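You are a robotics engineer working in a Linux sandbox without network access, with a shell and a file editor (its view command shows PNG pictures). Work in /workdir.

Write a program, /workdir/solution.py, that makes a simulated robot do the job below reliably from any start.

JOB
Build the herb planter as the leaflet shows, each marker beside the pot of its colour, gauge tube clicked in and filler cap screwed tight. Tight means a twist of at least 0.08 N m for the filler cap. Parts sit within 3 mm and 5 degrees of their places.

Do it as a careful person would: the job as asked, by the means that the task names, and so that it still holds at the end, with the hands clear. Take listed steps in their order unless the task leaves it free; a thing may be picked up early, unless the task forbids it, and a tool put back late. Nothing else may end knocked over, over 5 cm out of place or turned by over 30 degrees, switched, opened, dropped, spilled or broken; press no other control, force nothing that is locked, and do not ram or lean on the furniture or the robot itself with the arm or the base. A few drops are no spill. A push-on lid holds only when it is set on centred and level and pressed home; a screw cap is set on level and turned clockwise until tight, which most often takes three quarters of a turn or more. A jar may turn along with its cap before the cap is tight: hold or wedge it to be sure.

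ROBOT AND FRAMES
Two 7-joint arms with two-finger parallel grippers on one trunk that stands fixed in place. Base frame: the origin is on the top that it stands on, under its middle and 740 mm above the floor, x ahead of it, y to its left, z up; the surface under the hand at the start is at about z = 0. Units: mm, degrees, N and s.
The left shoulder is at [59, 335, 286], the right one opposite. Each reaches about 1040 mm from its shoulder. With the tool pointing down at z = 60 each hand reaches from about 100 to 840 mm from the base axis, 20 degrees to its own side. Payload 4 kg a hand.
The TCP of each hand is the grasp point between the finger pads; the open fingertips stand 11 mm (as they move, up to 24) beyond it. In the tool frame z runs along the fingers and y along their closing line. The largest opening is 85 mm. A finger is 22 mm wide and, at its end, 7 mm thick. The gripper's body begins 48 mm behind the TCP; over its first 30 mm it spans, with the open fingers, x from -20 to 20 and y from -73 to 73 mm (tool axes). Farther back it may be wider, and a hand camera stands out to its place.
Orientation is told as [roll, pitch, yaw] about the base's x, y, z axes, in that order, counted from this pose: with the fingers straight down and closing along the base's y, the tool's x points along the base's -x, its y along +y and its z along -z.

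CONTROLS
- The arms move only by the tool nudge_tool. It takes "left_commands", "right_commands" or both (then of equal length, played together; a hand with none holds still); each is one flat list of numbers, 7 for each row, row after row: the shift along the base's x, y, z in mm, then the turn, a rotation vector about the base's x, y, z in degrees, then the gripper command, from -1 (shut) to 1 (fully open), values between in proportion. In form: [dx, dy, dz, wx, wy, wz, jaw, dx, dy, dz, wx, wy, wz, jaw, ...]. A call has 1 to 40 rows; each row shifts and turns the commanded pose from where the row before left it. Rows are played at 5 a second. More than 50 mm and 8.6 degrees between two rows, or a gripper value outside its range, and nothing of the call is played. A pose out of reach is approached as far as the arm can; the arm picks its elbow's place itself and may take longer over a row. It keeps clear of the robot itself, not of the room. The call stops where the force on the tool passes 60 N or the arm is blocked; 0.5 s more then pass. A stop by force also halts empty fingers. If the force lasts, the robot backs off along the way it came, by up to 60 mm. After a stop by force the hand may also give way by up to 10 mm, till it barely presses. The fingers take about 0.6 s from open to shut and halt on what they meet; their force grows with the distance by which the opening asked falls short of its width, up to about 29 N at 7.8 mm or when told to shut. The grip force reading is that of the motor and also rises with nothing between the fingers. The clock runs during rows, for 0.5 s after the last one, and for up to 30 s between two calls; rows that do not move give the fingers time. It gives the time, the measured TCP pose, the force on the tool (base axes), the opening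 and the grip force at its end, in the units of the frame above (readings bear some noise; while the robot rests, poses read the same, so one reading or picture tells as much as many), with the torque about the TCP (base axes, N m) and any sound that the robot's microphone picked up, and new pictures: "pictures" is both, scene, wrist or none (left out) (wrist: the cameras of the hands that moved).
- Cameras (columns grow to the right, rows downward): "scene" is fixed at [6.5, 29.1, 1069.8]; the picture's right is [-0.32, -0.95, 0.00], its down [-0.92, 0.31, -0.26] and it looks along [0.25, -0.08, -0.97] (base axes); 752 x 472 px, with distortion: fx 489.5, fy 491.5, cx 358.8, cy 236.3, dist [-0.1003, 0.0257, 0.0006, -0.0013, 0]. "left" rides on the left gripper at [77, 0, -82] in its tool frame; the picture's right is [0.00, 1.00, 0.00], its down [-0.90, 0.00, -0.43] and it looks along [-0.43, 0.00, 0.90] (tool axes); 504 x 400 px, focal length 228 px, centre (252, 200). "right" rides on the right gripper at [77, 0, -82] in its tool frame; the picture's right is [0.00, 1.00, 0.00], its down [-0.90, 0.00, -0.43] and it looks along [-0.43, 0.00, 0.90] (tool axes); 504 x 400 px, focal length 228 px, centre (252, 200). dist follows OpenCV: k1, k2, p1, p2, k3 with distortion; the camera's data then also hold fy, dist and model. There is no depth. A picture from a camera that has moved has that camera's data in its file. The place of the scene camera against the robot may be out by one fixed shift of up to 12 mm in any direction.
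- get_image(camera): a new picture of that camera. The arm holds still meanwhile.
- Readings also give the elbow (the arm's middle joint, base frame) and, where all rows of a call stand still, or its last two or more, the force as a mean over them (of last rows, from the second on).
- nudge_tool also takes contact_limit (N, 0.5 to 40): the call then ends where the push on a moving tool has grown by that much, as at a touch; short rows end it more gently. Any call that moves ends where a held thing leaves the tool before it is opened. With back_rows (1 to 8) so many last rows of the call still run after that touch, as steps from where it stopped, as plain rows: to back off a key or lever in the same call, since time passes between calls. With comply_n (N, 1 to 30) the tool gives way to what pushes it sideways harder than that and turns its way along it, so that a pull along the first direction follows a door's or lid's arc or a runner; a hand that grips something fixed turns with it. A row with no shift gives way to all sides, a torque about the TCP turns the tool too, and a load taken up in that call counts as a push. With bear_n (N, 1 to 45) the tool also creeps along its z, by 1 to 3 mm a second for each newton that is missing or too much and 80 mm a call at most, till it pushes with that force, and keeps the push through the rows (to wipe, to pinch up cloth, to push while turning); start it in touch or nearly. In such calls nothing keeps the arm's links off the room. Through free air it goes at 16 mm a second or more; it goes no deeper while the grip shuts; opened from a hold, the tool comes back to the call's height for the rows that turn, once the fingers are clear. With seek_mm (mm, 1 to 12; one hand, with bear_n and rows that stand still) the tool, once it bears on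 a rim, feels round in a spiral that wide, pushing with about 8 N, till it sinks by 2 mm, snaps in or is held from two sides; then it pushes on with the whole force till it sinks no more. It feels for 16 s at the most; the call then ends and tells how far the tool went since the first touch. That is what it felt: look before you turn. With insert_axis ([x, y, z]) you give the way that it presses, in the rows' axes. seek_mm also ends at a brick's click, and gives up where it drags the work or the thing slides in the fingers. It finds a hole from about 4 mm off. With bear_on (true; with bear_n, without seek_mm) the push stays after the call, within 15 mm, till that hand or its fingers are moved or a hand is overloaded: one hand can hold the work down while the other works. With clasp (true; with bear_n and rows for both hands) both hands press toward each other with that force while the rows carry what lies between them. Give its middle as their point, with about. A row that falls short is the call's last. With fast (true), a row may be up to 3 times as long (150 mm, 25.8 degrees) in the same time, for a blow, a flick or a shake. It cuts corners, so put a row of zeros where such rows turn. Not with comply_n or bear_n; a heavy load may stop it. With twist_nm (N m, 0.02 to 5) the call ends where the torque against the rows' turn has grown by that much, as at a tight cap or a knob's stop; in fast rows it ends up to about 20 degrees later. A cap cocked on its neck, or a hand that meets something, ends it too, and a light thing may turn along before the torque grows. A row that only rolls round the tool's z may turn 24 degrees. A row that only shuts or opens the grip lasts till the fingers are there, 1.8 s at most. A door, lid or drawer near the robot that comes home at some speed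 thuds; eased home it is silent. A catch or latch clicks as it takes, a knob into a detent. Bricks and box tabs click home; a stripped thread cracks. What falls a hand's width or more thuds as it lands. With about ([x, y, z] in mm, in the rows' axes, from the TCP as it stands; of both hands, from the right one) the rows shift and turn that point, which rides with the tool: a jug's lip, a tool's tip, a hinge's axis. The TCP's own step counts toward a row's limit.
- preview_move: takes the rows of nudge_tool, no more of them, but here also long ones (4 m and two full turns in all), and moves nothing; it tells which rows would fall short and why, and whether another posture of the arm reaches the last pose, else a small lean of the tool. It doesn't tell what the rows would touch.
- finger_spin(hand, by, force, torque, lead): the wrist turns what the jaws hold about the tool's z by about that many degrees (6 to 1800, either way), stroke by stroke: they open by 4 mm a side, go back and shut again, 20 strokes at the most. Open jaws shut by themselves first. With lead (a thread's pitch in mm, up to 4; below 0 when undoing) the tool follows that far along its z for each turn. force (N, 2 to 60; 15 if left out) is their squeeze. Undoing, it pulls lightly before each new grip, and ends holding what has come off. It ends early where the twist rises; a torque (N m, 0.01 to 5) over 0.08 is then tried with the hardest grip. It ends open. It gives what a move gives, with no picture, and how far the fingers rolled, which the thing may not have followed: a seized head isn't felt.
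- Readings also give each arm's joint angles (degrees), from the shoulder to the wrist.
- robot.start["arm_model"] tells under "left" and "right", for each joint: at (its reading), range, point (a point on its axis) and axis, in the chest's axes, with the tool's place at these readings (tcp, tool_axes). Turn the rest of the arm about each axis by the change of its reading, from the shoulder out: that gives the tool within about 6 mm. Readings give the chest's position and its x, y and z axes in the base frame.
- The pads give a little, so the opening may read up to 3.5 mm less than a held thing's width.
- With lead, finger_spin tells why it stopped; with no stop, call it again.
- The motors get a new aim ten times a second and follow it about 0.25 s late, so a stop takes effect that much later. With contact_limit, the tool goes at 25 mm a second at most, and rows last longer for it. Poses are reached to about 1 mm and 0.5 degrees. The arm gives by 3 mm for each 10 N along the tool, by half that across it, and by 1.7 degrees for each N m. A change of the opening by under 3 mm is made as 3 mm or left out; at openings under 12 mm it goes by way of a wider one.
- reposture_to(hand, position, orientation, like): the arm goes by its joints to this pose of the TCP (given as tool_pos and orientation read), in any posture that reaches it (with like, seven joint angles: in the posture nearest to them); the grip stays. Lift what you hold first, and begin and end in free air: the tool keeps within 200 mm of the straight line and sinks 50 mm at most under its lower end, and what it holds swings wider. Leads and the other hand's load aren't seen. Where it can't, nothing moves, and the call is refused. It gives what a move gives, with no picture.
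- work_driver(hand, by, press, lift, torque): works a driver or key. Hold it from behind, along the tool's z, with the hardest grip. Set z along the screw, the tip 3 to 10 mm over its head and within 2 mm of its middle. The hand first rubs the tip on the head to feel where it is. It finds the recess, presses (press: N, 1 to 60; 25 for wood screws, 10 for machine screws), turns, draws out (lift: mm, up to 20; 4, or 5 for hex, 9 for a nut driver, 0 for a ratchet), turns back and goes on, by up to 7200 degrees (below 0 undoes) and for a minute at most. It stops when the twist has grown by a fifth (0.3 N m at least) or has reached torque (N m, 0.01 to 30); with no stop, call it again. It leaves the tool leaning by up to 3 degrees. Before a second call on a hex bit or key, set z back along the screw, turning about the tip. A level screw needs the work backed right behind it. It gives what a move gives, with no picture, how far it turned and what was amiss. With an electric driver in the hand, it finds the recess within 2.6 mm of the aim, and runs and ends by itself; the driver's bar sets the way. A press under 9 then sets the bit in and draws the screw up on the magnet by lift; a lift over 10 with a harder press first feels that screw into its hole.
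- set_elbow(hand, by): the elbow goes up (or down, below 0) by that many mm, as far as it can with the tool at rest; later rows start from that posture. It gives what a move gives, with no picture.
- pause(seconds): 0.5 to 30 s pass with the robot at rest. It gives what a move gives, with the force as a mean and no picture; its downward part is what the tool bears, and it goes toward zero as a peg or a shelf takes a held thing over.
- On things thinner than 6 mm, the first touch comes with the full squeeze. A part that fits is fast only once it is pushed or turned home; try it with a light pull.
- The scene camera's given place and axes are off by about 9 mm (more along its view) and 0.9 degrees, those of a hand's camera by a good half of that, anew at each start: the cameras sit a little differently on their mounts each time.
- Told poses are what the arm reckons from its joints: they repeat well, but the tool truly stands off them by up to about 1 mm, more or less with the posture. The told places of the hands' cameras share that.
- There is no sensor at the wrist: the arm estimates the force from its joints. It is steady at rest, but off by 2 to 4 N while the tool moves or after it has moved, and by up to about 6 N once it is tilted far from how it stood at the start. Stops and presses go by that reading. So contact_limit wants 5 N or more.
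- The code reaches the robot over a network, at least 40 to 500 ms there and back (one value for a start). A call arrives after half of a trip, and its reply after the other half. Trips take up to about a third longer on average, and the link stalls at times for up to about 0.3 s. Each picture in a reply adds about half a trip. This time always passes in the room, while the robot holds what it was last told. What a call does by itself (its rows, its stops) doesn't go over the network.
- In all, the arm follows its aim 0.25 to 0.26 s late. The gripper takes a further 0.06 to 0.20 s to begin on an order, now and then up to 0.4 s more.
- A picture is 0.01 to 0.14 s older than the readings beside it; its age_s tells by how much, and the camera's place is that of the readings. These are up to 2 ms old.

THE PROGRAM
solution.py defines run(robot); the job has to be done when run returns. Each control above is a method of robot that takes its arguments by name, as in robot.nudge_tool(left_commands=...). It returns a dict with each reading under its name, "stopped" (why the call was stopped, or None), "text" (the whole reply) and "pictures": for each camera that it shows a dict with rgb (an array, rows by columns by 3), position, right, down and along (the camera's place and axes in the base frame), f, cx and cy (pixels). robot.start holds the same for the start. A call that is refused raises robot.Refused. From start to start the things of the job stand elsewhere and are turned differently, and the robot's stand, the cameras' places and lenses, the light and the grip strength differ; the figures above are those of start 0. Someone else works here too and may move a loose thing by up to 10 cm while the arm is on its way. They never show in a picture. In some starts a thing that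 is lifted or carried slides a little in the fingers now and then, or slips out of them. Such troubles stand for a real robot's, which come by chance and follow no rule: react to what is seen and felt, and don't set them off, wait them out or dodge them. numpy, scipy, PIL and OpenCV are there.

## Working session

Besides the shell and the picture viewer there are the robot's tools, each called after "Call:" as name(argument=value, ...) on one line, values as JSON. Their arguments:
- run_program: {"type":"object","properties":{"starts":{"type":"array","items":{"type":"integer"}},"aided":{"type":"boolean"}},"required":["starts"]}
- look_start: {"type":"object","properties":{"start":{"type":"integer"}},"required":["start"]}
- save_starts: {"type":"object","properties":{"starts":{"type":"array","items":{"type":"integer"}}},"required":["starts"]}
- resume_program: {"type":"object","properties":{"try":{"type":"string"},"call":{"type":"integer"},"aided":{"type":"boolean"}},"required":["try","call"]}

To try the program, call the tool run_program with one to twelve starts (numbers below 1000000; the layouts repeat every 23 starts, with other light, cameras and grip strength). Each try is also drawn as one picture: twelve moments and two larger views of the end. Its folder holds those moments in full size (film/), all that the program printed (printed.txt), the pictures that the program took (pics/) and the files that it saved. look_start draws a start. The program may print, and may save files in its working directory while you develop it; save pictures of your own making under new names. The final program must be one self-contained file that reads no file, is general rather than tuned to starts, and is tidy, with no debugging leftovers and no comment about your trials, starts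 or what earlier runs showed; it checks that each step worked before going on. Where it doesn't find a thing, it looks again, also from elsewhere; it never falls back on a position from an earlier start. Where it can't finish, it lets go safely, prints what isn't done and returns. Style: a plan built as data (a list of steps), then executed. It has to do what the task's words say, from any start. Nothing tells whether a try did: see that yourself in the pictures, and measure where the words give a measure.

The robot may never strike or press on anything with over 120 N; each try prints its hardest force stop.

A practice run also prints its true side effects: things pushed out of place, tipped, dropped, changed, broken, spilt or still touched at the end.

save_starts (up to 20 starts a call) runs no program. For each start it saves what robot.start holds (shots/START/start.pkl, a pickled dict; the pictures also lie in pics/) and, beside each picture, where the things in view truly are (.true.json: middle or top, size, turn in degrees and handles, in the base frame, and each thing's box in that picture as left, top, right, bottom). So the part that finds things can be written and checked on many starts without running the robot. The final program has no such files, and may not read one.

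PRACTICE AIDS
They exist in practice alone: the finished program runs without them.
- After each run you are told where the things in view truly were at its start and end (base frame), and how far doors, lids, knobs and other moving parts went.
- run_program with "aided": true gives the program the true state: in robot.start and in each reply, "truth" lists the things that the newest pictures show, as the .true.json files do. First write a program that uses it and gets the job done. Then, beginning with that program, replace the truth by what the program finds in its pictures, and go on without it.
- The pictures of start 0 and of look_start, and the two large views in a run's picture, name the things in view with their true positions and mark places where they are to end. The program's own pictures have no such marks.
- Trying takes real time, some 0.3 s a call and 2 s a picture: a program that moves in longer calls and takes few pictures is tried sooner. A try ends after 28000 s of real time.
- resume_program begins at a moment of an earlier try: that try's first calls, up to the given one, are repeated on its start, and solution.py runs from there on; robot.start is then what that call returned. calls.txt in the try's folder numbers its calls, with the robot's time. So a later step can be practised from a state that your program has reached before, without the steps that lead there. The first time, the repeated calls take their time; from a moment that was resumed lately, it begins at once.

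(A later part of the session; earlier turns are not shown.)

```bash
cd /workdir && cat src/10_geom.py src/20_parts.py
```

```text
import copy
import functools
import itertools
from dataclasses import dataclass

import cv2
import numpy as np
from scipy import ndimage
from scipy.spatial.transform import Rotation

# ---------------------------------------------------------------- frames

UP = np.array([0.0, 0.0, 1.0])
TOOL_DOWN = np.diag([-1.0, 1.0, -1.0])


def vec(*values):
    return np.array(values, float)


def unit(v):
    return v / np.maximum(np.linalg.norm(v, axis=-1, keepdims=True), 1e-9)


def wrap(angle, period=360.0):
    return (angle + period / 2) % period - period / 2


def heading(v):
    return float(np.degrees(np.arctan2(v[1], v[0])))


def angle_between(a, b):
    return float(np.degrees(np.arccos(np.clip(unit(a) @ unit(b), -1, 1))))


def turn(rotvec):
    """Rotation matrix of a rotation vector in degrees."""
    return cv2.Rodrigues(np.radians(np.asarray(rotvec, float)))[0]


def rotvec_of(matrix):
    return Rotation.from_matrix(matrix).as_rotvec(degrees=True)


class Pose:
    """A rigid placement: rotation matrix R and position p."""

    def __init__(self, R=None, p=(0, 0, 0)):
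        self.R = np.eye(3) if R is None else np.asarray(R, float)
        self.p = np.asarray(p, float)

    def __matmul__(self, other):
        return Pose(self.R @ other.R, self.R @ other.p + self.p)

    def __call__(self, points):
        return np.asarray(points, float) @ self.R.T + self.p

    def inv(self):
        return Pose(self.R.T, -self.R.T @ self.p)

    def shifted(self, shift):
        return Pose(self.R, self.p + shift)

    def raised(self, dz):
        return self.shifted(UP * dz)

    def spun(self, angle):
        """Turned about the upright through its own place."""
        return Pose(turn(UP * angle) @ self.R, self.p)

    @property
    def yaw(self):
        return heading(self.R[:, 0])

    @property
    def tilt(self):
        return angle_between(self.R[:, 2], UP)


def likeness(a, b):
    """3 where two poses are turned alike, less the more they differ."""
    return np.trace(a.R @ b.R.T)


def upright(x, y, z=0.0, yaw=0.0):
    return Pose(turn([0, 0, yaw]), (x, y, z))


def tool_pose(p, yaw, pitch=0.0):
    """Fingers down, leaned about their closing line by pitch, then turned by yaw."""
    return Pose(turn([0, 0, yaw]) @ turn([0, pitch, 0]) @ TOOL_DOWN, p)


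# ---------------------------------------------------------------- shapes

class Shape:
    """A part as upright cones and boxes, with the edges that a camera can see of it."""

    def __init__(self, step=3.0):
        self.step = step
        self.cones, self.boxes, self.flanks = [], [], []
        self.points, self.tangents = np.zeros((0, 3)), np.zeros((0, 3))

    def _add(self, points, tangents):
        self.points = np.vstack([self.points, points])
        self.tangents = np.vstack([self.tangents, tangents])
        return self

    def ring(self, r, z, at=(0, 0), count=None):
        count = count or int(np.clip(2 * np.pi * r / self.step, 16, 48))
        a = np.arange(count) * 2 * np.pi / count
        c, s = np.cos(a), np.sin(a)
        return self._add(np.c_[at[0] + r * c, at[1] + r * s, z + 0 * a], np.c_[-s, c, 0 * a])

    def line(self, a, b, count=None):
        a, b = vec(*a), vec(*b)
        count = count or int(np.clip(np.linalg.norm(b - a) / self.step, 2, 36))
        t = (np.arange(count)[:, None] + 1.0) / (count + 1)
        return self._add(a + t * (b - a), np.tile(unit(b - a), (count, 1)))

    def rectangle(self, hx, hy, z, at=(0, 0), corner=0.0):
        x, y = at
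        for s in (-1, 1):
            self.line((x - hx + corner, y + s * hy, z), (x + hx - corner, y + s * hy, z))
            self.line((x + s * hx, y - hy + corner, z), (x + s * hx, y + hy - corner, z))
        return self

    def cone(self, z0, z1, r0, r1=None, at=(0, 0), rings=(True, True), solid=True, edges=True):
        r1 = r0 if r1 is None else r1
        self.flanks.append((*at, z0, z1, r0, r1, int(np.clip(round((z1 - z0) / self.step), 1, 16)) * edges))
        if solid:
            self.cones.append((*at, z0, z1, min(r0, r1)))
        for wanted, r, z in zip(rings, (r0, r1), (z0, z1)):
            if wanted:
                self.ring(r, z, at)
        return self

    def box(self, z0, z1, hx, hy, at=(0, 0), edges=True):
        x, y = at
        self.boxes.append((x - hx, y - hy, z0, x + hx, y + hy, z1))
        if edges:
            self.rectangle(hx, hy, z0, at).rectangle(hx, hy, z1, at)
            for sx in (-hx, hx):
                for sy in (-hy, hy):
                    self.line((x + sx, y + sy, z0), (x + sx, y + sy, z1))
        return self

    def join(self, other, offset):
        """Take in another shape, shifted by offset."""
        x, y, z = offset
        self.flanks += [(a + x, b + y, z0 + z, z1 + z, *rest) for a, b, z0, z1, *rest in other.flanks]
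        self.cones += [(a + x, b + y, z0 + z, z1 + z, r) for a, b, z0, z1, r in other.cones]
        self.boxes += [tuple(np.add(box, (x, y, z, x, y, z))) for box in other.boxes]
        return self._add(other.points + offset, other.tangents)

    def lumps(self):
        """Points round each of the shape's cones and boxes."""
        a = np.arange(16) * np.pi / 8
        cones = [np.vstack([np.c_[x + r * np.cos(a), y + r * np.sin(a), z + 0 * a] for z, r in ((z0, r0), (z1, r1))])
                 for x, y, z0, z1, r0, r1, _ in self.flanks]
        return cones + [np.array(list(itertools.product(*zip(box[:3], box[3:])))) for box in self.boxes]

    def outline(self, eye):
        """Edge points and their directions as seen from eye, all in the part's frame."""
        flanks = np.reshape(self.flanks, (-1, 7))
        counts = flanks[:, 6].astype(int)
        x, y, z0, z1, r0, r1, count = np.repeat(flanks, counts, axis=0).T
        share = (np.arange(len(x)) - np.repeat(np.cumsum(counts) - counts, counts) + 0.5) / count
        slope, z, r = (r1 - r0) / (z1 - z0), z0 + share * (z1 - z0), r0 + share * (r1 - r0)
        half = np.arccos(np.clip((r0 + slope * (eye[2] - z0)) / np.maximum(np.hypot(eye[0] - x, eye[1] - y), 1e-6), -1, 1))
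        points, tangents = [self.points], [self.tangents]
        for a in np.arctan2(eye[1] - y, eye[0] - x) + np.outer((-1, 1), half):
            points.append(np.column_stack([x + r * np.cos(a), y + r * np.sin(a), z]))
            tangents.append(unit(np.column_stack([slope * np.cos(a), slope * np.sin(a), np.ones_like(a)])))
        return np.vstack(points), np.vstack(tangents)

    def hides(self, points, eye, skin=0.25):
        """Which points the solids hide from eye, all in the part's frame."""
        ray = eye - points
        ray = np.where(np.abs(ray) < 1e-6, 1e-6, ray)
        boxes = np.reshape(self.boxes, (-1, 1, 6))
        a, b = (boxes[..., :3] + skin - points) / ray, (boxes[..., 3:] - skin - points) / ray
        hidden = (np.maximum(np.minimum(a, b).max(2), 0) < np.minimum(np.maximum(a, b).min(2), 1)).any(0)
        flat = (ray[:, :2] ** 2).sum(1)
        for x, y, z0, z1, r in self.cones:
            off = points[:, :2] - (x, y)
            mid = -(off * ray[:, :2]).sum(1) / flat
            reach = np.sqrt(np.maximum(mid ** 2 - ((off ** 2).sum(1) - (r - skin) ** 2) / flat, 0))
            a, b = (z0 + skin - points[:, 2]) / ray[:, 2], (z1 - skin - points[:, 2]) / ray[:, 2]
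            hidden |= (np.maximum(np.maximum(np.minimum(a, b), mid - reach), 0)
                       < np.minimum(np.minimum(np.maximum(a, b), mid + reach), 1))
        return hidden


# ---------------------------------------------------------------- the planter, as the leaflet shows it

POT_HOLES = {"green": (-70, 40), "purple": (10, 40), "yellow": (-70, -40), "orange": (10, -40)}
MARKER_HOLES = {"green": (-34, 73), "purple": (46, 73), "yellow": (-34, -73), "orange": (46, -73)}
GAUGE_HOLE, FILLER_NECK = (78, 45), (78, -40)
TANK_FLOOR, SOCKET_TOP, TANK_RIM, DECK_LIP, DECK_TOP = 4.0, 16.0, 60.0, 7.0, 12.0


def tank_shape():
    shape = Shape(6).rectangle(115, 88, TANK_RIM, corner=8).rectangle(112.4, 85.4, TANK_RIM, corner=8)
    shape.rectangle(115, 88, 0, corner=8).box(0, TANK_FLOOR, 112, 85, edges=False)
    for side in (-1, 1):
        shape.box(0, TANK_RIM, 1.3, 88, (side * 113.7, 0), False).box(0, TANK_RIM, 115, 1.3, (0, side * 86.7), False)
    shape.step = 3
    for at, bore in [(at, 6.55) for at in POT_HOLES.values()] + [(GAUGE_HOLE, 10.0)]:
        shape.cone(TANK_FLOOR, SOCKET_TOP, bore + 2.9, at=at).ring(bore, SOCKET_TOP, at)
    return shape


def deck_shape():
    shape = Shape(5).rectangle(115, 88, DECK_TOP, corner=8).box(0, DECK_TOP, 115, 88, edges=False)
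    for at in POT_HOLES.values():
        shape.ring(24.7, DECK_TOP, at)
    for at in MARKER_HOLES.values():
        shape.ring(3.4, DECK_TOP, at, 10)
    shape.ring(11.3, DECK_TOP, GAUGE_HOLE).cone(DECK_TOP, 22, 14.8, at=FILLER_NECK, rings=(False, True))
    return shape.ring(12.1, 22, FILLER_NECK).box(DECK_TOP, 32, 45, 6, edges=False)


def leaflet_shape():
    shape = Shape(10)
    for a, b in (((0, -212, 0), (0, 212, 0)), ((0, -212, 298), (0, 212, 298)),
                 ((0, -212, 0), (0, -212, 298)), ((0, 212, 0), (0, 212, 298))):
        shape.line(a, b)
    for z0, z1 in itertools.pairwise([*range(0, 40, 4), *range(40, 301, 10)]):
        shape.box(z0, z1, 4, 214, (4, 0), False)
    return shape


def circle(r, z, count=8):
    a = np.arange(count) * 2 * np.pi / count
    return np.c_[r * np.cos(a), r * np.sin(a), z + 0 * a]


def on_axis(*heights):
    return np.outer(heights, UP)


def patch(xs, ys, z):
    return vec(*[(x, y, z) for x in xs for y in ys])


@dataclass
class Grip:
    """A way for the fingers to take a part."""
    width: float
    at: float                                   # how far down a standing part the fingertips go; the place along a lying one
    leans: tuple = (0, 12, -12, 25, -25)        # of the tool, about the line that the fingers close along
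    offsets: tuple = (0,)                       # sideways
    yaw: float = 0                              # 0 closes along the part's y, 90 along its x
    cost: float = 0


@dataclass(eq=False)
class Kind:
    """What is known of a sort of part. Its frame has its origin under its foot and z up along it."""
    name: str
    shape: Shape
    core: float                 # height of the point by which it is looked for
    spots: np.ndarray           # points that show its colour
    sure: float                 # score from which it counts as seen
    step: float                 # mm between the places tried in a search
    period: float = 0           # turn about z after which it looks the same; 0 if round
    grips: tuple = ()
    lying: tuple = ()           # (tilt, height of the core) of each way it may lie, the usual one first
    lying_grips: tuple = ()
    askew: float = 0            # degrees by which it may rest askew

    @property
    def pivot(self):
        return UP * self.core

    @property
    def hull(self):
        return np.vstack(self.shape.lumps())


LEAFLET = leaflet_shape()
TABLE = Shape(25).rectangle(405, 600, 0)
STAND = Shape().cone(0, 100, 52).box(60, 125, 98, 28, (-8, 0)).cone(0, 260, 50, at=(60, 330)).cone(0, 260, 50, at=(60, -330))

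TANK = Kind("tank", tank_shape(), 60, patch((-100, -50, 0, 50, 100), (-74, 0, 74), 60), 0.35, 6, 360)
DECK = Kind("deck", deck_shape(), 12, patch((-105, -30, 50, 105), (-78, -8, 8, 78), 12), 0.3, 6, 360,
            grips=(Grip(12, 16, (0, 10, -10, 20, -20, 30, -30)),))
FLOAT_RACK = Kind("float rack", Shape(6).box(0, 14, 125, 24.7), 14, patch(range(-112, 113, 32), (-17, 17), 14), 0.3, 5, 180)
MARKER_RACK = Kind("marker rack", Shape(6).box(0, 19, 111, 15.7), 19, patch(range(-98, 99, 28), (-9, 9), 19), 0.3, 5, 180)
WICK = Kind("wick", Shape(2.5).cone(1, 44.5, 6), 30, on_axis(15, 25, 35, 42), 0.28, 2,
            grips=(Grip(12, 26),), lying=((90, 6),), lying_grips=(Grip(12, 33),))
FLOAT = Kind("float", Shape(2.5).cone(0, 19, 9).cone(19, 25, 9, 3, rings=(False, False)).cone(25, 79.6, 2.8, rings=(False, True)),
             58, on_axis(40, 50, 60, 70, 77), 0.3, 2, grips=(Grip(5.6, 60),), lying=((90, 9),), lying_grips=(Grip(5.6, 62),))
CAP = Kind("filler cap", Shape(3).cone(0, 15.3, 20.3), 8, circle(13, 12), 0.35, 3, grips=(Grip(40.6, 4.5, (0, 12, -12)),))
TUBE = Kind("gauge tube", Shape(2.5).cone(0, 6.5, 9.4, 10.5, rings=(True, False)).cone(6.5, 10.2, 14.7)
            .cone(10.2, 56, 10.3, rings=(False, False)).cone(56, 64.4, 10.6), 33, on_axis(4, 9, 20, 33, 45, 60), 0.45, 2.5,
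            grips=(Grip(21, 44),), lying=((95.2, 13.2),), lying_grips=(Grip(20.4, 40),))
POT = Kind("pot", Shape(4).cone(0, 28.4, 19.7, 25, rings=(True, False)).cone(28.4, 46.2, 28.5).ring(25.2, 46.2)
           .cone(46.2, 71, 14, rings=(False, False), solid=False, edges=False), 30, circle(27, 45, 12), 0.35, 3,
           grips=(Grip(57, 34, (0, 12, -12, 24, -24, 34, -34)),))
DOME = Kind("dome", Shape(3).cone(0, 36.5, 24.2, rings=(True, False), solid=False)
            .cone(36.5, 44.5, 24.2, 15.5, rings=(False, False), solid=False).cone(44.5, 57, 6.8),
            25, np.vstack([circle(14, 20, 6), on_axis(50, 56)]), 0.42, 2.5, grips=(Grip(13.6, 46),))
MARKER = Kind("marker", Shape(2).cone(0, 15, 2.8, rings=(True, False)).cone(15, 17.5, 5.5)
              .cone(17.5, 37.4, 2.8, rings=(False, False)).box(37.4, 54.4, 14.8, 2.4), 46,
              vec((-10, 0, 47), (10, 0, 47), (0, 0, 42), (0, 0, 52), (0, 0, 28), (0, 0, 16)), 0.3, 2, 180,
              grips=(Grip(4.8, 40, offsets=(0, 4, -4)), Grip(29.6, 39, offsets=(0, 5, -5), yaw=90, cost=1)),
              lying=((94, 3.5), (76, 14)), lying_grips=(Grip(29.6, 46, yaw=90), Grip(11, 20, cost=1), Grip(11, 16, cost=1)), askew=3)
```

```bash
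cd /workdir && cat src/30_arm.py src/35_hand.py src/50_room.py src/55_table.py
```

```text
# ---------------------------------------------------------------- arms

UPPER_ARM, FOREARM, WRIST_TO_TCP = 420.8, 314.4, 309.5
FULL_OPENING = 85.0
MOUNT = Pose(turn([0, -25.5, 0]) @ turn([0, 0, 90]), (77, 0, -82))
OVERLOOKING = vec(0, 0, 0, 55, 0, 105, 0)
PARKED = vec(0, -15, 0, 70, 0, 80, 0)
STRETCHED = vec(0, 20, 0, 85, 0, 75, 0)


class Trouble(Exception):
    """A step went wrong in a way that another attempt may mend."""


class Lost(Trouble):
    """A thing is not where it was last seen."""

    def __init__(self, thing, around):
        super().__init__(f"the {thing} was not found")
        self.thing, self.around = thing, around


def camera_pose(picture):
    u, _, vt = np.linalg.svd(np.array([picture["right"], picture["down"], picture["along"]], float).T)
    return Pose(u @ vt, picture["position"])


class Arm:
    """Moves one arm and keeps track of its commanded pose. Joint angles are signed as on the right arm."""

    def __init__(self, robot, name):
        self.robot, self.name = robot, name
        self.side = 1 if name == "left" else -1
        self.signs = vec(-self.side, 1, -self.side, 1, -self.side, 1, -self.side)
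        self.shoulder = vec(60, 330 * self.side, 285.7)
        self.reply = robot.start
        self.opening = FULL_OPENING
        self.aim = self.told()
        self.mount, self.calibrated, self.tint = MOUNT, False, None

    def read(self, what):
        return np.array(self.reply[f"{self.name}_{what}"], float)

    @property
    def width(self):
        return float(self.read("gripper_width"))

    @property
    def joints(self):
        return self.read("joint angles") * self.signs

    def told(self):
        picture = (self.reply.get("pictures") or {}).get(self.name)
        if picture is not None:
            return camera_pose(picture) @ MOUNT.inv()
        spin = Rotation.from_euler("xyz", self.read("orientation"), degrees=True).as_matrix()
        return Pose(spin @ TOOL_DOWN, self.read("tool_pos"))

    def forward(self, q):
        """Elbow, wrist and tool pose at these joint angles."""
        upper = turn([0, 0, q[0]]) @ turn([0, q[1], 0])
        fore = upper @ turn([0, 0, -q[2]]) @ turn([0, q[3], 0])
        hand = fore @ turn([0, 0, -q[4]]) @ turn([0, q[5], 0]) @ turn([0, 0, 180 - q[6]])
        elbow = self.shoulder + UPPER_ARM * upper[:, 2]
        wrist = elbow + FOREARM * fore[:, 2]
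        return elbow, wrist, Pose(hand, wrist + WRIST_TO_TCP * hand[:, 2])

    def inverse(self, tool):
        """Joint angles with the elbow up, and their strain: 0 in easy postures, 1 at the joints' ends."""
        out = tool.p - WRIST_TO_TCP * tool.R[:, 2] - self.shoulder
        span, flat = np.linalg.norm(out), np.hypot(*out[:2])
        bend = np.arccos(np.clip((span ** 2 - UPPER_ARM ** 2 - FOREARM ** 2) / (2 * UPPER_ARM * FOREARM), -1, 1))
        lean = np.arctan2(flat, out[2]) - np.arctan2(FOREARM * np.sin(bend), UPPER_ARM + FOREARM * np.cos(bend))
        q = vec(heading(out), np.degrees(lean), 0, np.degrees(bend), 0, 0, 0)
        M = (turn([0, 0, q[0]]) @ turn([0, q[1] + q[3], 0])).T @ tool.R
        q[4:] = -heading(M[:, 2]), angle_between(M[:, 2], UP), wrap(180 - heading((-M[2, 0], M[2, 1])))
        strain = max(0, (q[3] - 132) / 10, (span - 665) / 50, (q[5] - 92) / 20, (32 - q[5]) / 20,
                     (abs(q[4]) - 55) / 50, (abs(q[6]) - 128) / 37, (abs(q[0]) - 120) / 40, (150 - flat) / 40)
        return q, strain

    def play(self, poses, hold=1, picture=False, **options):
        """Send the tool through the poses, one a row; gives the reason if it was stopped."""
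        poses = list(poses) + [poses[-1] if poses else self.aim] * hold
        jaw = float(np.clip(2 * self.opening / FULL_OPENING - 1, -1, 1))
        for first in range(0, len(poses), 40):
            rows = []
            for pose in poses[first:first + 40]:
                rows += [*(pose.p - self.aim.p), *rotvec_of(pose.R @ self.aim.R.T), jaw]
                self.aim = pose
            if picture and first + 40 >= len(poses):
                options["pictures"] = "wrist"
            self.reply = self.robot.nudge_tool(**{f"{self.name}_commands": [float(x) for x in rows]}, **options)
            if self.reply["stopped"] or "bear_n" in options:
                self.aim = self.told()
                return self.reply["stopped"]
        return None

    def path(self, targets, step=25.0):
        """Poses along straight ways through the targets, with a still one at each corner."""
        poses, last = [], self.aim
        for target in targets:
            spin, shift = rotvec_of(target.R @ last.R.T), target.p - last.p
            count = int(max(1, np.ceil(np.linalg.norm(shift) / step), np.ceil(np.linalg.norm(spin) / 8)))
            poses += poses[-1:] + [Pose(turn(spin * t) @ last.R, last.p + t * shift) for t in np.arange(1, count + 1) / count]
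            last = target
        return poses

    def arrived(self, target):
        if self.reply["stopped"]:
            self.aim = self.told()
            raise Trouble(f"the {self.name} arm was stopped: {self.reply['stopped']}")
        told = self.told()
        if np.linalg.norm(told.p - target.p) > 6 or np.linalg.norm(rotvec_of(told.R @ target.R.T)) > 3:
            self.aim = told
            raise Trouble(f"the {self.name} arm fell short")
        self.aim = target

    def move(self, *targets, step=25.0, picture=False):
        """Go straight from target to target through free air."""
        self.play(self.path(targets, step), 2 if picture else 1, picture)
        self.arrived(targets[-1])

    def feel(self, target, force, step=3.0):
        """Go straight toward target until something pushes back; gives how far above it the tool has stayed."""
        self.play(self.path([target], step), contact_limit=force)
        return self.told().p[2] - target.p[2]

    def swing(self, target):
        """Go by the joints through free air, into the posture with the elbow up."""
        orientation = Rotation.from_matrix(target.R @ TOOL_DOWN).as_euler("xyz", degrees=True)
        self.reply = self.robot.reposture_to(hand=self.name, position=target.p.tolist(), orientation=orientation.tolist(),
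                                             like=(self.inverse(target)[0] * self.signs).tolist())
        self.arrived(target)

    def grip(self, opening):
        self.opening = float(np.clip(opening, 0, FULL_OPENING))
        self.play([], hold=2)
        return self.width

    def picture(self):
        if self.name not in (self.reply.get("pictures") or {}):
            self.reply = {**self.reply, **self.robot.get_image(camera=self.name)}
        return self.reply["pictures"][self.name]


# ---------------------------------------------------------------- hand

def fingertip(opening):
    """How far the fingertips stand beyond the TCP."""
    return 11 + 54 * (np.sqrt(1 - ((opening / 2 - 5.1) / 57.15) ** 2) - 0.756)


def hand_pieces(opening):
    """The gripper as frustums along the tool's z; each end is (z, x from, x to, y from, y to)."""
    tip, half = fingertip(opening), opening / 2
    finger = [((tip, -11, 11, half, half + 7), (tip - 7, -11, 11, half, half + 7)),
              ((tip - 7, -11, 11, half, half + 12), (tip - 42, -13, 13, half, half + 15)),
              ((tip - 42, -18, 18, max(half - 4, 1), half + 24), (tip - 55, -18, 18, max(half - 8, 1), half + 34)),
              ((tip - 55, -18, 18, max(half - 8, 1), half + 34), (-72, -20, 20, 5, 72)),
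              ((-72, -20, 20, 0, 72), (-95, -20, 20, 0, 60))]
    mirrored = [tuple((z, x0, x1, -y1, -y0) for z, x0, x1, y0, y1 in ends) for ends in finger]
    return finger + mirrored + [((-70, -32, 32, -40, 40), (-160, -40, 40, -42, 42))]


CAMERA_BODY = ((-72, 35, 98, -48, 48), (-135, 35, 112, -48, 48))


@functools.lru_cache(None)
def hand_points(opening):
    """Points all over the gripper and its camera, in the tool's frame."""
    points = []
    for ends in hand_pieces(opening) + [CAMERA_BODY]:
        step = 7 if ends[0][0] > -30 else 14
        for z, x0, x1, y0, y1 in np.linspace(*ends, int((ends[0][0] - ends[1][0]) / step / 1.5) + 2):
            xs, ys = np.meshgrid(np.linspace(x0, x1, int((x1 - x0) / step) + 2), np.linspace(y0, y1, int((y1 - y0) / step) + 2))
            points.append(np.c_[xs.ravel(), ys.ravel(), np.full(xs.size, z)])
    return np.vstack(points)


# ---------------------------------------------------------------- the room and ways through it

CELL, MAP_CORNER, MAP_CELLS = 2.0, vec(-400, -1200), (750, 1200)
WALL = 3000.0
RISES = (0, 20, 40, 60, 80, 110, 150, 210, 280)
DETOURS = ((), (0.5,), (0, 1))      # at which shares of a swing the arm passes its stretched posture


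class Relief:
    """How high things stand over each spot of the table."""

    def __init__(self, table, placed_shapes, least=0.0):
        self.heights = np.full(MAP_CELLS, least, np.float32)
        self.grown = {}
        for lump in Shape().cone(0, 400, 52, at=(60, 330)).cone(0, 400, 52, at=(60, -330)).box(0, WALL, 190, 40, (-210, 0)).lumps():
            self.add(lump)
        self.heights[:, :self.cells(table(vec(0, -600, 0)))[1]] = WALL
        self.heights[:self.cells(vec(-200, 0))[0]] = WALL
        self.heights[self.cells(table(vec(420, 0, 0)))[0]:] = np.maximum(self.heights[-1], 230)
        for shape, pose in placed_shapes:
            for lump in shape.lumps():
                self.add(pose(lump))

    @staticmethod
    def cells(points):
        index = np.clip(np.rint((points[..., :2] - MAP_CORNER) / CELL), 0, np.subtract(MAP_CELLS, 1)).astype(int)
        return index[..., 0], index[..., 1]

    def add(self, lump):
        rows, columns = self.cells(lump)
        patch = self.heights[rows.min():rows.max() + 1, columns.min():columns.max() + 1]
        inside = np.zeros(patch.shape, np.uint8)
        cv2.fillConvexPoly(inside, cv2.convexHull(np.int32(np.c_[columns - columns.min(), rows - rows.min()])), 1)
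        np.maximum(patch, inside * np.float32(lump[:, 2].max()), out=patch)

    def headroom(self, points, margin):
        """How far each point is above all that stands within margin of it."""
        if margin not in self.grown:
            size = 2 * int(round(margin / CELL)) + 1
            self.grown[margin] = cv2.dilate(self.heights, cv2.getStructuringElement(
                cv2.MORPH_ELLIPSE if margin < 30 else cv2.MORPH_RECT, (size, size)))
        return points[..., 2] - self.grown[margin][self.cells(points)]


def bones(arm, joints):
    """Points along the arm from the shoulder to the fingers; it is about 50 mm thick round them."""
    elbow, wrist, tool = arm.forward(joints)
    chain = [arm.shoulder, elbow, wrist, tool(vec(0, 0, -120))]
    t = np.linspace(0, 1, 9)[:, None]
    hand = tool([[70, 0, -100], [0, 30, -60], [0, -30, -60], [0, 0, -20]])
    return np.vstack([a + t * (b - a) for a, b in zip(chain, chain[1:])] + [hand])


class Mover:
    """Takes the hands from place to place, clear of the things on the table and of each other."""

    def __init__(self, robot):
        self.robot = robot
        self.arms = [Arm(robot, name) for name in ("right", "left")]

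    def other(self, arm):
        return self.arms[arm is self.arms[0]]

    def arm_fits(self, arm, joints, relief, other_joints=PARKED, apart=125):
        own = bones(arm, joints)
        gap = np.linalg.norm(own[:, None] - bones(self.other(arm), other_joints), axis=2).min()
        return gap > apart and relief.headroom(own[12:27], 52).min() > 52 and relief.headroom(own[4:12], 70).min() > -400

    def is_free(self, arm, joints, relief, load=()):
        tool = arm.forward(joints)[2]
        points = np.vstack([hand_points(round(arm.width))[::3], *load])
        return (relief.headroom(tool(points), 14).min() > 15
                and self.arm_fits(arm, joints, relief, self.other(arm).joints, 110))

    def way_is_free(self, arm, postures, relief, load):
        for start, end in zip(postures, postures[1:]):
            steps = np.linspace(start, end, int(np.abs((end - start) * vec(1, 1, 1, 1, .5, .7, .3)).max() / 2) + 3)
            if not all(self.is_free(arm, joints, relief, load) for joints in steps[1:]):
                return False
        return True

    def swing(self, arm, target, depth=0):
        """Go by the joints; a way that the robot refuses is taken in halves."""
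        try:
            arm.swing(target)
        except self.robot.Refused as refusal:
            if depth == 2:
                raise Trouble(f"the {arm.name} arm refused a move: {refusal}") from refusal
            self.swing(arm, arm.forward((arm.joints + arm.inverse(target)[0]) / 2)[2], depth + 1)
            self.swing(arm, target, depth + 1)

    def travel(self, arm, target, relief, load=()):
        """Go up as far as needed, across, and down to target. load holds points of what the hand carries."""
        near = np.linalg.norm((target.p - arm.aim.p)[:2]) < 160 and likeness(target, arm.aim) > 2.9
        for shares, (up, down) in itertools.product(DETOURS, sorted(itertools.product(RISES, repeat=2), key=sum)):
            start, end = arm.aim.raised(up), target.raised(down)
            (first, first_strain), (last, strain) = arm.inverse(start) if up else (arm.joints, 0), arm.inverse(end)
            detour = [STRETCHED + (first + share * (last - first)) * vec(1, 0, 0, 0, 0, 0, 1) for share in shares]
            if (max(first_strain, strain) < 1.3 and self.is_free(arm, first, relief, load) and self.is_free(arm, last, relief, load)
                    and self.way_is_free(arm, [first, *detour, last], relief, load)):
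                if near and not detour:
                    return arm.move(*[start] * (up > 0), *[end] * (down > 0), target, picture=True)
                if up:
                    arm.move(start)
                for pose in [arm.forward(joints)[2] for joints in detour] + [end]:
                    self.swing(arm, pose)
                return arm.move(target, picture=True) if down else None
        raise Trouble(f"the {arm.name} arm has no free way")

    def viewpoint(self, arm, spot, distance, relief, dislike=lambda yaw: 0):
        """The easiest pose from which the hand's camera looks down on spot, if there is one."""
        options = []
        for yaw, pitch in itertools.product(range(0, 360, 15), (10, -5, 25, -20, 40)):
            R = tool_pose((0, 0, 0), yaw, pitch).R
            pose = Pose(R, spot - R @ (distance * turn([0, -10, 0])[:, 2] + arm.mount.p))
            joints, strain = arm.inverse(pose)
            if strain < 0.9:
                cost = 2 * strain + abs(pitch - 10) / 25 + np.abs(joints - arm.joints).max() / 300 + dislike(yaw)
                options.append((cost, pose, joints))
        for _, pose, joints in sorted(options, key=lambda option: option[0]):
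            if relief.headroom(pose(hand_points(85)), 28).min() > 22 and self.arm_fits(arm, joints, relief):
                return pose
        return None


def find_furniture(views):
    """The table and the leaflet that stands on it, from pictures that overlook them."""
    shifts = grid(300, 360, -400, 400, 8)
    table = Pose(p=shifts[edge_scores(TABLE, Pose(), shifts, views, 16).argmax()])
    table, _ = refine(TABLE, table, views, (20, 20, 0, 0, 0, 0))
    shifts = grid(100, 300, -200, 200, 8) + table.p
    leaning = [Pose(turn([0, 0, yaw]) @ turn([0, 30, 0])) for yaw in range(-8, 9, 2)]
    scores = np.array([edge_scores(LEAFLET, pose, shifts, views, 12) for pose in leaning])
    which, where = np.unravel_index(scores.argmax(), scores.shape)
    leaflet, _ = refine(LEAFLET, leaning[which].shifted(shifts[where]), views, (20, 20, 0, 0, 0, 3))
    return table, leaflet
```

```bash
cd /workdir && cat src/40_sight.py src/45_search.py
```

```text
# ---------------------------------------------------------------- pictures

EDGE_BINS = 8
TABLE_TINT = vec(0.19, 0.02)
# hue in the plane of warmth and greenness, its leeway, and the saturation from which it begins and is full
HUES = {"green": (85, 25, 0.1, 0.2), "purple": (-105, 20, 0.1, 0.2), "yellow": (18, 6.5, 0.3, 0.5),
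        "orange": (-3, 6, 0.4, 0.55), "red": (-17, 7, 0.28, 0.5), "blue": (180, 25, 0.25, 0.45),
        "wood": (4, 9, 0.26, 0.33)}


def sample(image, uv):
    grid = uv.reshape(-1, uv.shape[-2], 2).astype(np.float32)
    return cv2.remap(image, grid, None, cv2.INTER_LINEAR, borderMode=cv2.BORDER_CONSTANT).reshape(*uv.shape[:-1], -1)


def ramp(x, low, high):
    return np.clip((x - low) / (high - low), 0, 1)


class View:
    """One picture of a hand's camera, with its edges and colours."""

    def __init__(self, arm, picture):
        self.arm, self.opening = arm, arm.width
        self.tool = camera_pose(picture) @ MOUNT.inv()
        self.focal, self.centre = picture["f"], vec(picture["cx"] - 0.5, picture["cy"] - 0.5)
        self.rgb = np.asarray(picture["rgb"])  #dbg
        rgb = np.asarray(picture["rgb"], np.float32)
        red, green, blue = cv2.split(np.log(cv2.GaussianBlur(rgb, (0, 0), 0.8) + 6))
        self.chroma = np.dstack([red - blue, green - (red + blue) / 2])     # warmth and greenness

        red, green, blue = cv2.split(cv2.GaussianBlur(rgb / np.float32([1.18, 1.03, 0.84]), (0, 0), 0.7))
        light = (red + green + blue) / 3
        planes = np.dstack([light, red - blue, 1.3 * green - 0.65 * (red + blue)])
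        self.gx, self.gy = cv2.Sobel(planes, cv2.CV_32F, 1, 0) / 8, cv2.Sobel(planes, cv2.CV_32F, 0, 1) / 8
        xx, yy, xy = (self.gx ** 2).sum(2), (self.gy ** 2).sum(2), (self.gx * self.gy).sum(2)
        level = cv2.GaussianBlur(light, (0, 0), 3) + 40
        self.faint = level * max(0.012, 1.6 * float(np.median((np.sqrt(xx + yy) / level)[:220])))
        power = np.hypot(xx - yy, 2 * xy) + 1e-6
        sure = 255 * power / (power + 2 * self.faint ** 2)
        self.edges = [np.uint8(sure * ramp(((xx - yy) * np.cos(a) + 2 * xy * np.sin(a)) / power, 0.5, 0.9))
                      for a in np.float32(np.arange(EDGE_BINS) * 2 * np.pi / EDGE_BINS)]
        self.cache, self.narrowed = {}, None

    @property
    def camera(self):
        return self.tool @ self.arm.mount

    def pixels(self, local):
        return local[..., :2] / np.maximum(local[..., 2:], 1) * self.focal + self.centre

    def project(self, points):
        return self.pixels(self.camera.inv()(points))

    def cached(self, key, make):
        if key not in self.cache:
            self.cache[key] = make()
        return self.cache[key]

    @property
    def clear(self):
        """1 where the picture is not covered by the hand's own fingers."""
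        def make():
            mask = np.zeros(self.faint.shape, np.uint8)
            for ends in hand_pieces(self.opening):
                corners = [(x, y, max(z, -100)) for z, x0, x1, y0, y1 in ends for x in (x0, x1) for y in (y0, y1)]
                uv = np.clip(self.pixels(self.arm.mount.inv()(corners)), -3000, 3000)
                cv2.fillConvexPoly(mask, cv2.convexHull(np.int32(uv)), 1)
            mask = 1 - cv2.dilate(mask, np.ones((7, 7) if self.arm.calibrated else (45, 45), np.uint8))
            mask[:3] = mask[-36:] = mask[:, :3] = mask[:, -3:] = 0
            return mask
        return self.cached(("clear", self.arm.calibrated), make) if self.narrowed is None else self.narrowed

    def lookup(self, local, shifts=np.zeros((1, 3))):
        """Pixel numbers of points in the camera's frame, a row for each shift; those outside land on the border."""
        x, y, z = (np.float32(shifts[:, i, None]) + np.float32(local[:, i]) for i in range(3))
        scale = np.float32(self.focal) / np.maximum(z, 1)
        (height, width), (cx, cy) = self.faint.shape, np.float32(self.centre + 0.5)
        return np.int32(np.clip(y * scale + cy, 0, height - 1)) * width + np.int32(np.clip(x * scale + cx, 0, width - 1))

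    def is_clear(self, local):
        return self.clear.take(self.lookup(local)[0]) > 0

    def shows(self, points):
        return self.is_clear(self.camera.inv()(points))

    def edge_maps(self, slack):
        """For each direction, how surely an edge runs within slack pixels."""
        disc = cv2.getStructuringElement(cv2.MORPH_ELLIPSE, (2 * slack + 1,) * 2)
        return self.cached(slack, lambda: np.array([cv2.dilate(plane, disc) for plane in self.edges]))

    def colour_map(self, colour):
        """How well each pixel fits a colour, from 0 to 1; the table's own colour sets the white."""
        def make():
            warm, green = cv2.split(self.chroma - (self.arm.tint - TABLE_TINT).astype(np.float32))
            if colour == "pale":
                return (1 - ramp(warm, 0.09, 0.17)) * ramp(warm, -0.3, -0.2) * (1 - ramp(np.abs(green), 0.06, 0.12))
            if colour == "felt":
                around = cv2.medianBlur(np.uint8(np.clip(128 + 400 * warm, 0, 255)), 41) / np.float32(400) - 0.32
                return ((0.3 + 0.7 * ramp(np.abs(around - warm), 0.01, 0.05)) * (1 - ramp(np.abs(warm - 0.1), 0.08, 0.16))
                        * (1 - ramp(np.abs(green), 0.06, 0.12)))
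            hue, near, weak, strong = HUES[colour]
            off = np.abs(wrap(np.degrees(np.arctan2(green, warm)) - hue))
            return ramp(np.hypot(warm, green), weak, strong) * (1 - ramp(off, near, 2 * near))
        return self.cached(colour, make)

    def without(self, placed_shapes):
        """The same view with whatever these shapes cover left out."""
        mask = self.clear.copy()
        for shape, pose in placed_shapes:
            for lump in shape.lumps():
                local = self.camera.inv()(pose(lump))
                if local[:, 2].min() > 20:
                    hull = cv2.convexHull(np.int32(np.clip(self.pixels(local), -3000, 3000)))
                    cv2.fillConvexPoly(mask, hull, 0)
                    cv2.polylines(mask, [hull], True, 0, 3)
        view = copy.copy(self)
        view.narrowed = mask
        return view

    def nearest_edges(self, uv, normals, radius):
        """For each pixel, the way along its normal to the likeliest edge, and how sure that edge is."""
        steps = np.arange(-radius - 1, radius + 1.01, 0.5)
        probes = uv[:, None] + steps[None, :, None] * normals[:, None]
        gx, gy = sample(self.gx, probes), sample(self.gy, probes)
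        nx, ny = normals[:, None, :1], normals[:, None, 1:]
        across, along = np.linalg.norm(gx * nx + gy * ny, axis=2), np.linalg.norm(gx * ny - gy * nx, axis=2)
        strength = np.maximum(across - along, 0)[:, 1:-1] / (sample(self.faint, uv[None])[0] + 1e-3)
        sure = strength ** 2 / (strength ** 2 + 1) * ((across[:, 1:-1] >= across[:, :-2]) & (across[:, 1:-1] > across[:, 2:]))
        best = (sure * (1 + 0.1 * np.minimum(strength, 5)) * np.exp(-(steps[1:-1] / radius) ** 2)).argmax(1)
        rows = np.arange(len(uv))
        a, b, c = across[rows, best], across[rows, best + 1], across[rows, best + 2]
        return steps[best + 1] + 0.25 * np.clip((a - c) / np.minimum(a - 2 * b + c, -1e-6), -1, 1), sure[rows, best]


# ---------------------------------------------------------------- fitting shapes to pictures

def hidden(points, view, blockers):
    """Which points are behind one of the blockers."""
    behind = np.zeros(len(points), bool)
    for shape, pose in blockers:
        behind |= shape.hides(pose.inv()(points), pose.inv()(view.camera.p), skin=-1.0)
    return behind


def seen_outline(shape, pose, view, blockers=()):
    """The edge points of a shape that the camera faces, in the camera's frame, and their normals in the picture."""
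    camera = view.camera
    eye = pose.inv()(camera.p)
    points, tangents = shape.outline(eye)
    keep = ~shape.hides(points, eye) & ~hidden(pose(points), view, blockers)
    local = camera.inv() @ pose
    points, tangents = local(points[keep]), tangents[keep] @ local.R.T
    run = unit(tangents[:, :2] - points[:, :2] * tangents[:, 2:] / np.maximum(points[:, 2:], 1))
    return points, np.c_[-run[:, 1], run[:, 0]]


def edge_terms(shape, pose, view, radius, blockers):
    """Pixel gaps between a shape's edges and the picture's, their weights, and how they change with the points."""
    points, normals = seen_outline(shape, pose, view, blockers)
    keep = view.is_clear(points)
    points, normals = points[keep], normals[keep]
    if not len(points):
        return points, points, np.zeros(0), np.zeros(0)
    gaps, weights = view.nearest_edges(view.pixels(points), normals, radius)
    slopes = view.focal / points[:, 2:] * np.c_[normals, -(normals * points[:, :2]).sum(1) / points[:, 2]]
    return points, slopes, gaps, weights


def robust_step(slopes, gaps, weights, radius, offset, spread):
    """The change of the unknowns that closes the gaps best, given how far they already are from their prior."""
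    step = np.zeros(len(spread))
    for _ in range(5):
        weighted = slopes * (weights / (1 + ((gaps - slopes @ step) / (0.4 * radius)) ** 2) ** 2)[:, None]
        step = np.linalg.solve(slopes.T @ weighted + np.diag(spread ** -2.0), weighted.T @ gaps - offset / spread ** 2)
    return step


def nudged(pose, change, pivot, axes):
    """A pose turned about its own point pivot and shifted; change is in mm and degrees along axes."""
    spin = turn(axes @ change[3:])
    return Pose(spin @ pose.R, pose(pivot) + axes @ change[:3] - spin @ pose.R @ pivot)


def refine(shape, pose, views, spread, radii=(5, 3, 2, 1.5, 1.5), blockers=(), axes=np.eye(3), pivot=np.zeros(3)):
    """Fit a shape's pose to the pictures' edges. Gives the pose and the share of its edges that were found."""
    spread, offset, support = np.maximum(vec(*spread), 1e-3), np.zeros(6), 0.0
    for radius in radii:
        rows, gaps, weights = [], [], []
        for view in views:
            points, slopes, gap, weight = edge_terms(shape, pose, view, radius, blockers)
            camera = view.camera
            slopes = slopes @ camera.R.T
            rows.append(np.c_[slopes @ axes, np.radians(np.cross(camera(points) - pose(pivot), slopes)) @ axes])
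            gaps.append(gap)
            weights.append(weight)
        rows, gaps, weights = np.vstack(rows), np.concatenate(gaps), np.concatenate(weights)
        step = robust_step(rows, gaps, weights, radius, offset, spread)
        pose, offset = nudged(pose, step, pivot, axes), offset + step
        support = float((weights * np.exp(-((gaps - rows @ step) / 1.3) ** 2)).sum() / (len(gaps) + 8))
    return pose, support


def edge_scores(shape, pose, shifts, views, step):
    """How well the pictures' edges bear out a shape at each of the shifts from pose, which lie step mm apart."""
    total, count = np.zeros(len(shifts)), np.zeros(len(shifts))
    tiles = np.floor(shifts[:, :2] / 100) @ (1, 1000)
    for tile in np.unique(tiles):
        inside = np.nonzero(tiles == tile)[0]
        middle = shifts[inside].mean(0)
        for view in views:
            points, normals = seen_outline(shape, pose.shifted(middle), view)
            thin = slice(None, None, len(points) // 90 + 1)
            points, normals = points[thin], normals[thin]
            depth = np.median(points[:, 2])
            if depth < 40:
                continue
            bins = np.rint(np.arctan2(normals[:, 1], normals[:, 0]) * EDGE_BINS / np.pi).astype(int) % EDGE_BINS
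            where = view.lookup(points, (shifts[inside] - middle) @ view.camera.R)
            shown = view.clear.take(where)
            slack = int(min(0.55 * step * view.focal / depth, 5))
            total[inside] += (view.edge_maps(slack).take(where + bins * view.faint.size) * shown).sum(1) / (255 * len(points))
            count[inside] += shown.mean(1)
    return total / (count + 0.25)


def grid(x0, x1, y0, y1, step):
    xs, ys = np.meshgrid(np.arange(x0, x1 + 1e-6, step), np.arange(y0, y1 + 1e-6, step))
    return np.c_[xs.ravel(), ys.ravel(), np.zeros(xs.size)]


# ---------------------------------------------------------------- where the cameras truly sit

def seat_roughly(arm, kind, pose, views):
    """Shift the camera on its hand until the pictures agree on where a large thing stands; gives that pose."""
    shifts = np.vstack([grid(-21, 21, -21, 21, 3) + UP * z for z in range(-15, 16, 5)])
    rows, gaps, weights, turns = [], [], [], []
    for view in views:
        if view.shows(pose(kind.spots)).mean() > 0.5:
            start = pose.shifted(shifts[edge_scores(kind.shape, pose, shifts, [view], 4).argmax()])
            own, support = refine(kind.shape, start, [view], (4, 4, 4, 0, 0, 2))
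            rows.append(np.c_[-view.camera.R, np.eye(3)[:, :2]])
            gaps.append(own.p - pose.p * (1, 1, 0))
            weights += [support ** 2] * 3
            turns.append(wrap(own.yaw - pose.yaw))
    if len(rows) < 2:
        raise Trouble(f"the {arm.name} camera has not seen enough of the {kind.name}")
    step = robust_step(np.vstack(rows), np.concatenate(gaps), np.array(weights), 20, np.zeros(5), np.full(5, 10.0))
    arm.mount, arm.calibrated = arm.mount.shifted(arm.mount.R @ step[:3]), True
    return upright(*pose.p[:2] + step[3:], 0, pose.yaw + np.median(turns))


def seat_finely(arm, placed_shapes, views, radii):
    """Fit the camera's seat on its hand together with shapes that stand on the table; gives their poses."""
    shapes, poses = map(list, zip(*placed_shapes))
    spread = vec(4, 4, 4, 0.7, 0.7, 0.7, *[4, 4, 2] * len(shapes))
    offset = np.zeros(len(spread))
    for radius in radii:
        rows, gaps, weights = [], [], []
        for view, (i, shape) in itertools.product(views, enumerate(shapes)):
            others = [placed for k, placed in enumerate(placed_shapes) if k != i]
            points, slopes, gap, weight = edge_terms(shape, poses[i], view, radius, others)
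            outer = slopes @ view.camera.R.T
            row = np.zeros((len(gap), len(spread)))
            row[:, :6] = -np.c_[slopes, np.radians(np.cross(points, slopes))]
            row[:, 6 + 3 * i:9 + 3 * i] = np.c_[outer[:, :2], np.radians(np.cross(view.camera(points) - poses[i].p, outer)[:, 2])]
            rows.append(row)
            gaps.append(gap)
            weights.append(weight)
        step = robust_step(np.vstack(rows), np.concatenate(gaps), np.concatenate(weights), radius, offset, spread)
        offset += step
        arm.mount = arm.mount @ Pose(turn(step[3:6]), step[:3])
        poses = [upright(*pose.p[:2] + change[:2], 0, pose.yaw + change[2]) for pose, change in zip(poses, step[6:].reshape(-1, 3))]
    return poses


# ---------------------------------------------------------------- looking for parts

def colour_scores(colour, points, shifts, views):
    """How well the pictures show a colour at the points, for each of the shifts."""
    total, count = np.zeros(len(shifts)), np.zeros(len(shifts))
    for view in views:
        camera = view.camera
        where = view.lookup(camera.inv()(points), shifts @ camera.R)
        shown = view.clear.take(where)
        total += (view.colour_map(colour).take(where) * shown).mean(1)
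        count += shown.mean(1)
    return total / (count + 0.1)


def edge_share(shape, pose, views, blockers=()):
    """The share of a shape's edges that the pictures show."""
    found = total = 0.0
    for view in views:
        _, _, gaps, weights = edge_terms(shape, pose, view, 2, blockers)
        found += (weights * np.exp(-(gaps / 1.5) ** 2)).sum()
        total += len(gaps)
    return found / (total + 12)


def judge(kind, colour, pose, views, blockers=()):
    """How surely a part is at this pose, from 0 to 1."""
    spots, tints = pose(kind.spots), []
    for view in views:
        shown = spots[view.shows(spots) & ~hidden(spots, view, blockers)]
        tints += list(view.colour_map(colour).take(view.lookup(view.camera.inv()(shown))[0]))
    return edge_share(kind.shape, pose, views, blockers) * float(ramp(sum(tints) / (len(tints) + 0.1 * len(spots)), 0.1, 0.7))


def resting_poses(kind, lying):
    """Ways that a part may rest, in groups that differ by a turn only, each with its core over the origin."""
    ways = [(0, kind.core, kind.period)] + [(tilt, height, 360) for tilt, height in kind.lying if lying]
    reach = np.linalg.norm(kind.hull - kind.pivot, axis=1)
    for tilt, height, period in ways:
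        stride = np.degrees(1.5 * kind.step / np.median(reach[reach > np.median(reach) - 1e-6]))
        spins = [turn([0, 0, yaw]) @ turn([tilt, 0, 0]) for yaw in np.arange(0, max(period, 1), min(stride, 15))]
        yield [Pose(R, UP * height - R @ kind.pivot) for R in spins]


def search(kind, colour, whole_views, places, count, lying, blockers):
    """The likeliest poses of a part whose core is over one of the places, best first, each with its score."""
    views, rough = [view.without(blockers) for view in whole_views], []
    for group in resting_poses(kind, lying):
        telling = group[0](kind.spots if len(group) == 1 else kind.pivot[None])
        near = np.vstack([part[colour_scores(colour, telling, part, views) > 0.35]
                          for part in np.array_split(places, len(places) // 8000 + 1)])
        for pose in group:
            tints = colour_scores(colour, pose(kind.spots), near, views)
            best = np.argsort(-tints)[:min((tints > 0.35).sum(), 12000 // len(group))]
            shifts, tints = near[best], tints[best]
            if len(shifts):
                scores = edge_scores(kind.shape, pose, shifts, views, kind.step) * np.sqrt(tints)
                rough += [(scores[i], pose, shifts[i]) for i in np.argsort(-scores)[:40 * count]]
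    picked = []
    for _, pose, shift in sorted(rough, key=lambda entry: -entry[0]):
        if len(picked) < 3 + 3 * count and not any(
                np.linalg.norm(shift - near) < 5 * kind.step and np.trace(pose.R @ other.R.T) > 2.7 for other, near in picked):
            picked.append((pose, shift))
    results = []
    for pose, shift in picked:
        lies = pose.tilt > 1
        spread = (4, 4, 2, *[3 * kind.askew * lies] * 2, 8 if kind.period or lies else 0)
        for along in (0, -6, 6) if lies else (0,):
            fitted, _ = refine(kind.shape, pose.shifted(shift + along * pose.R[:, 2]), whole_views, spread, (4, 3, 2, 1.5),
                               blockers, pivot=kind.pivot)
            results.append((judge(kind, colour, fitted, whole_views, blockers), fitted))
    distinct = []
    for score, pose in sorted(results, key=lambda entry: -entry[0]):
        if all(np.linalg.norm(pose(kind.pivot) - other(kind.pivot)) > 7 * kind.step for _, other in distinct):
            distinct.append((score, pose))
    return distinct
```

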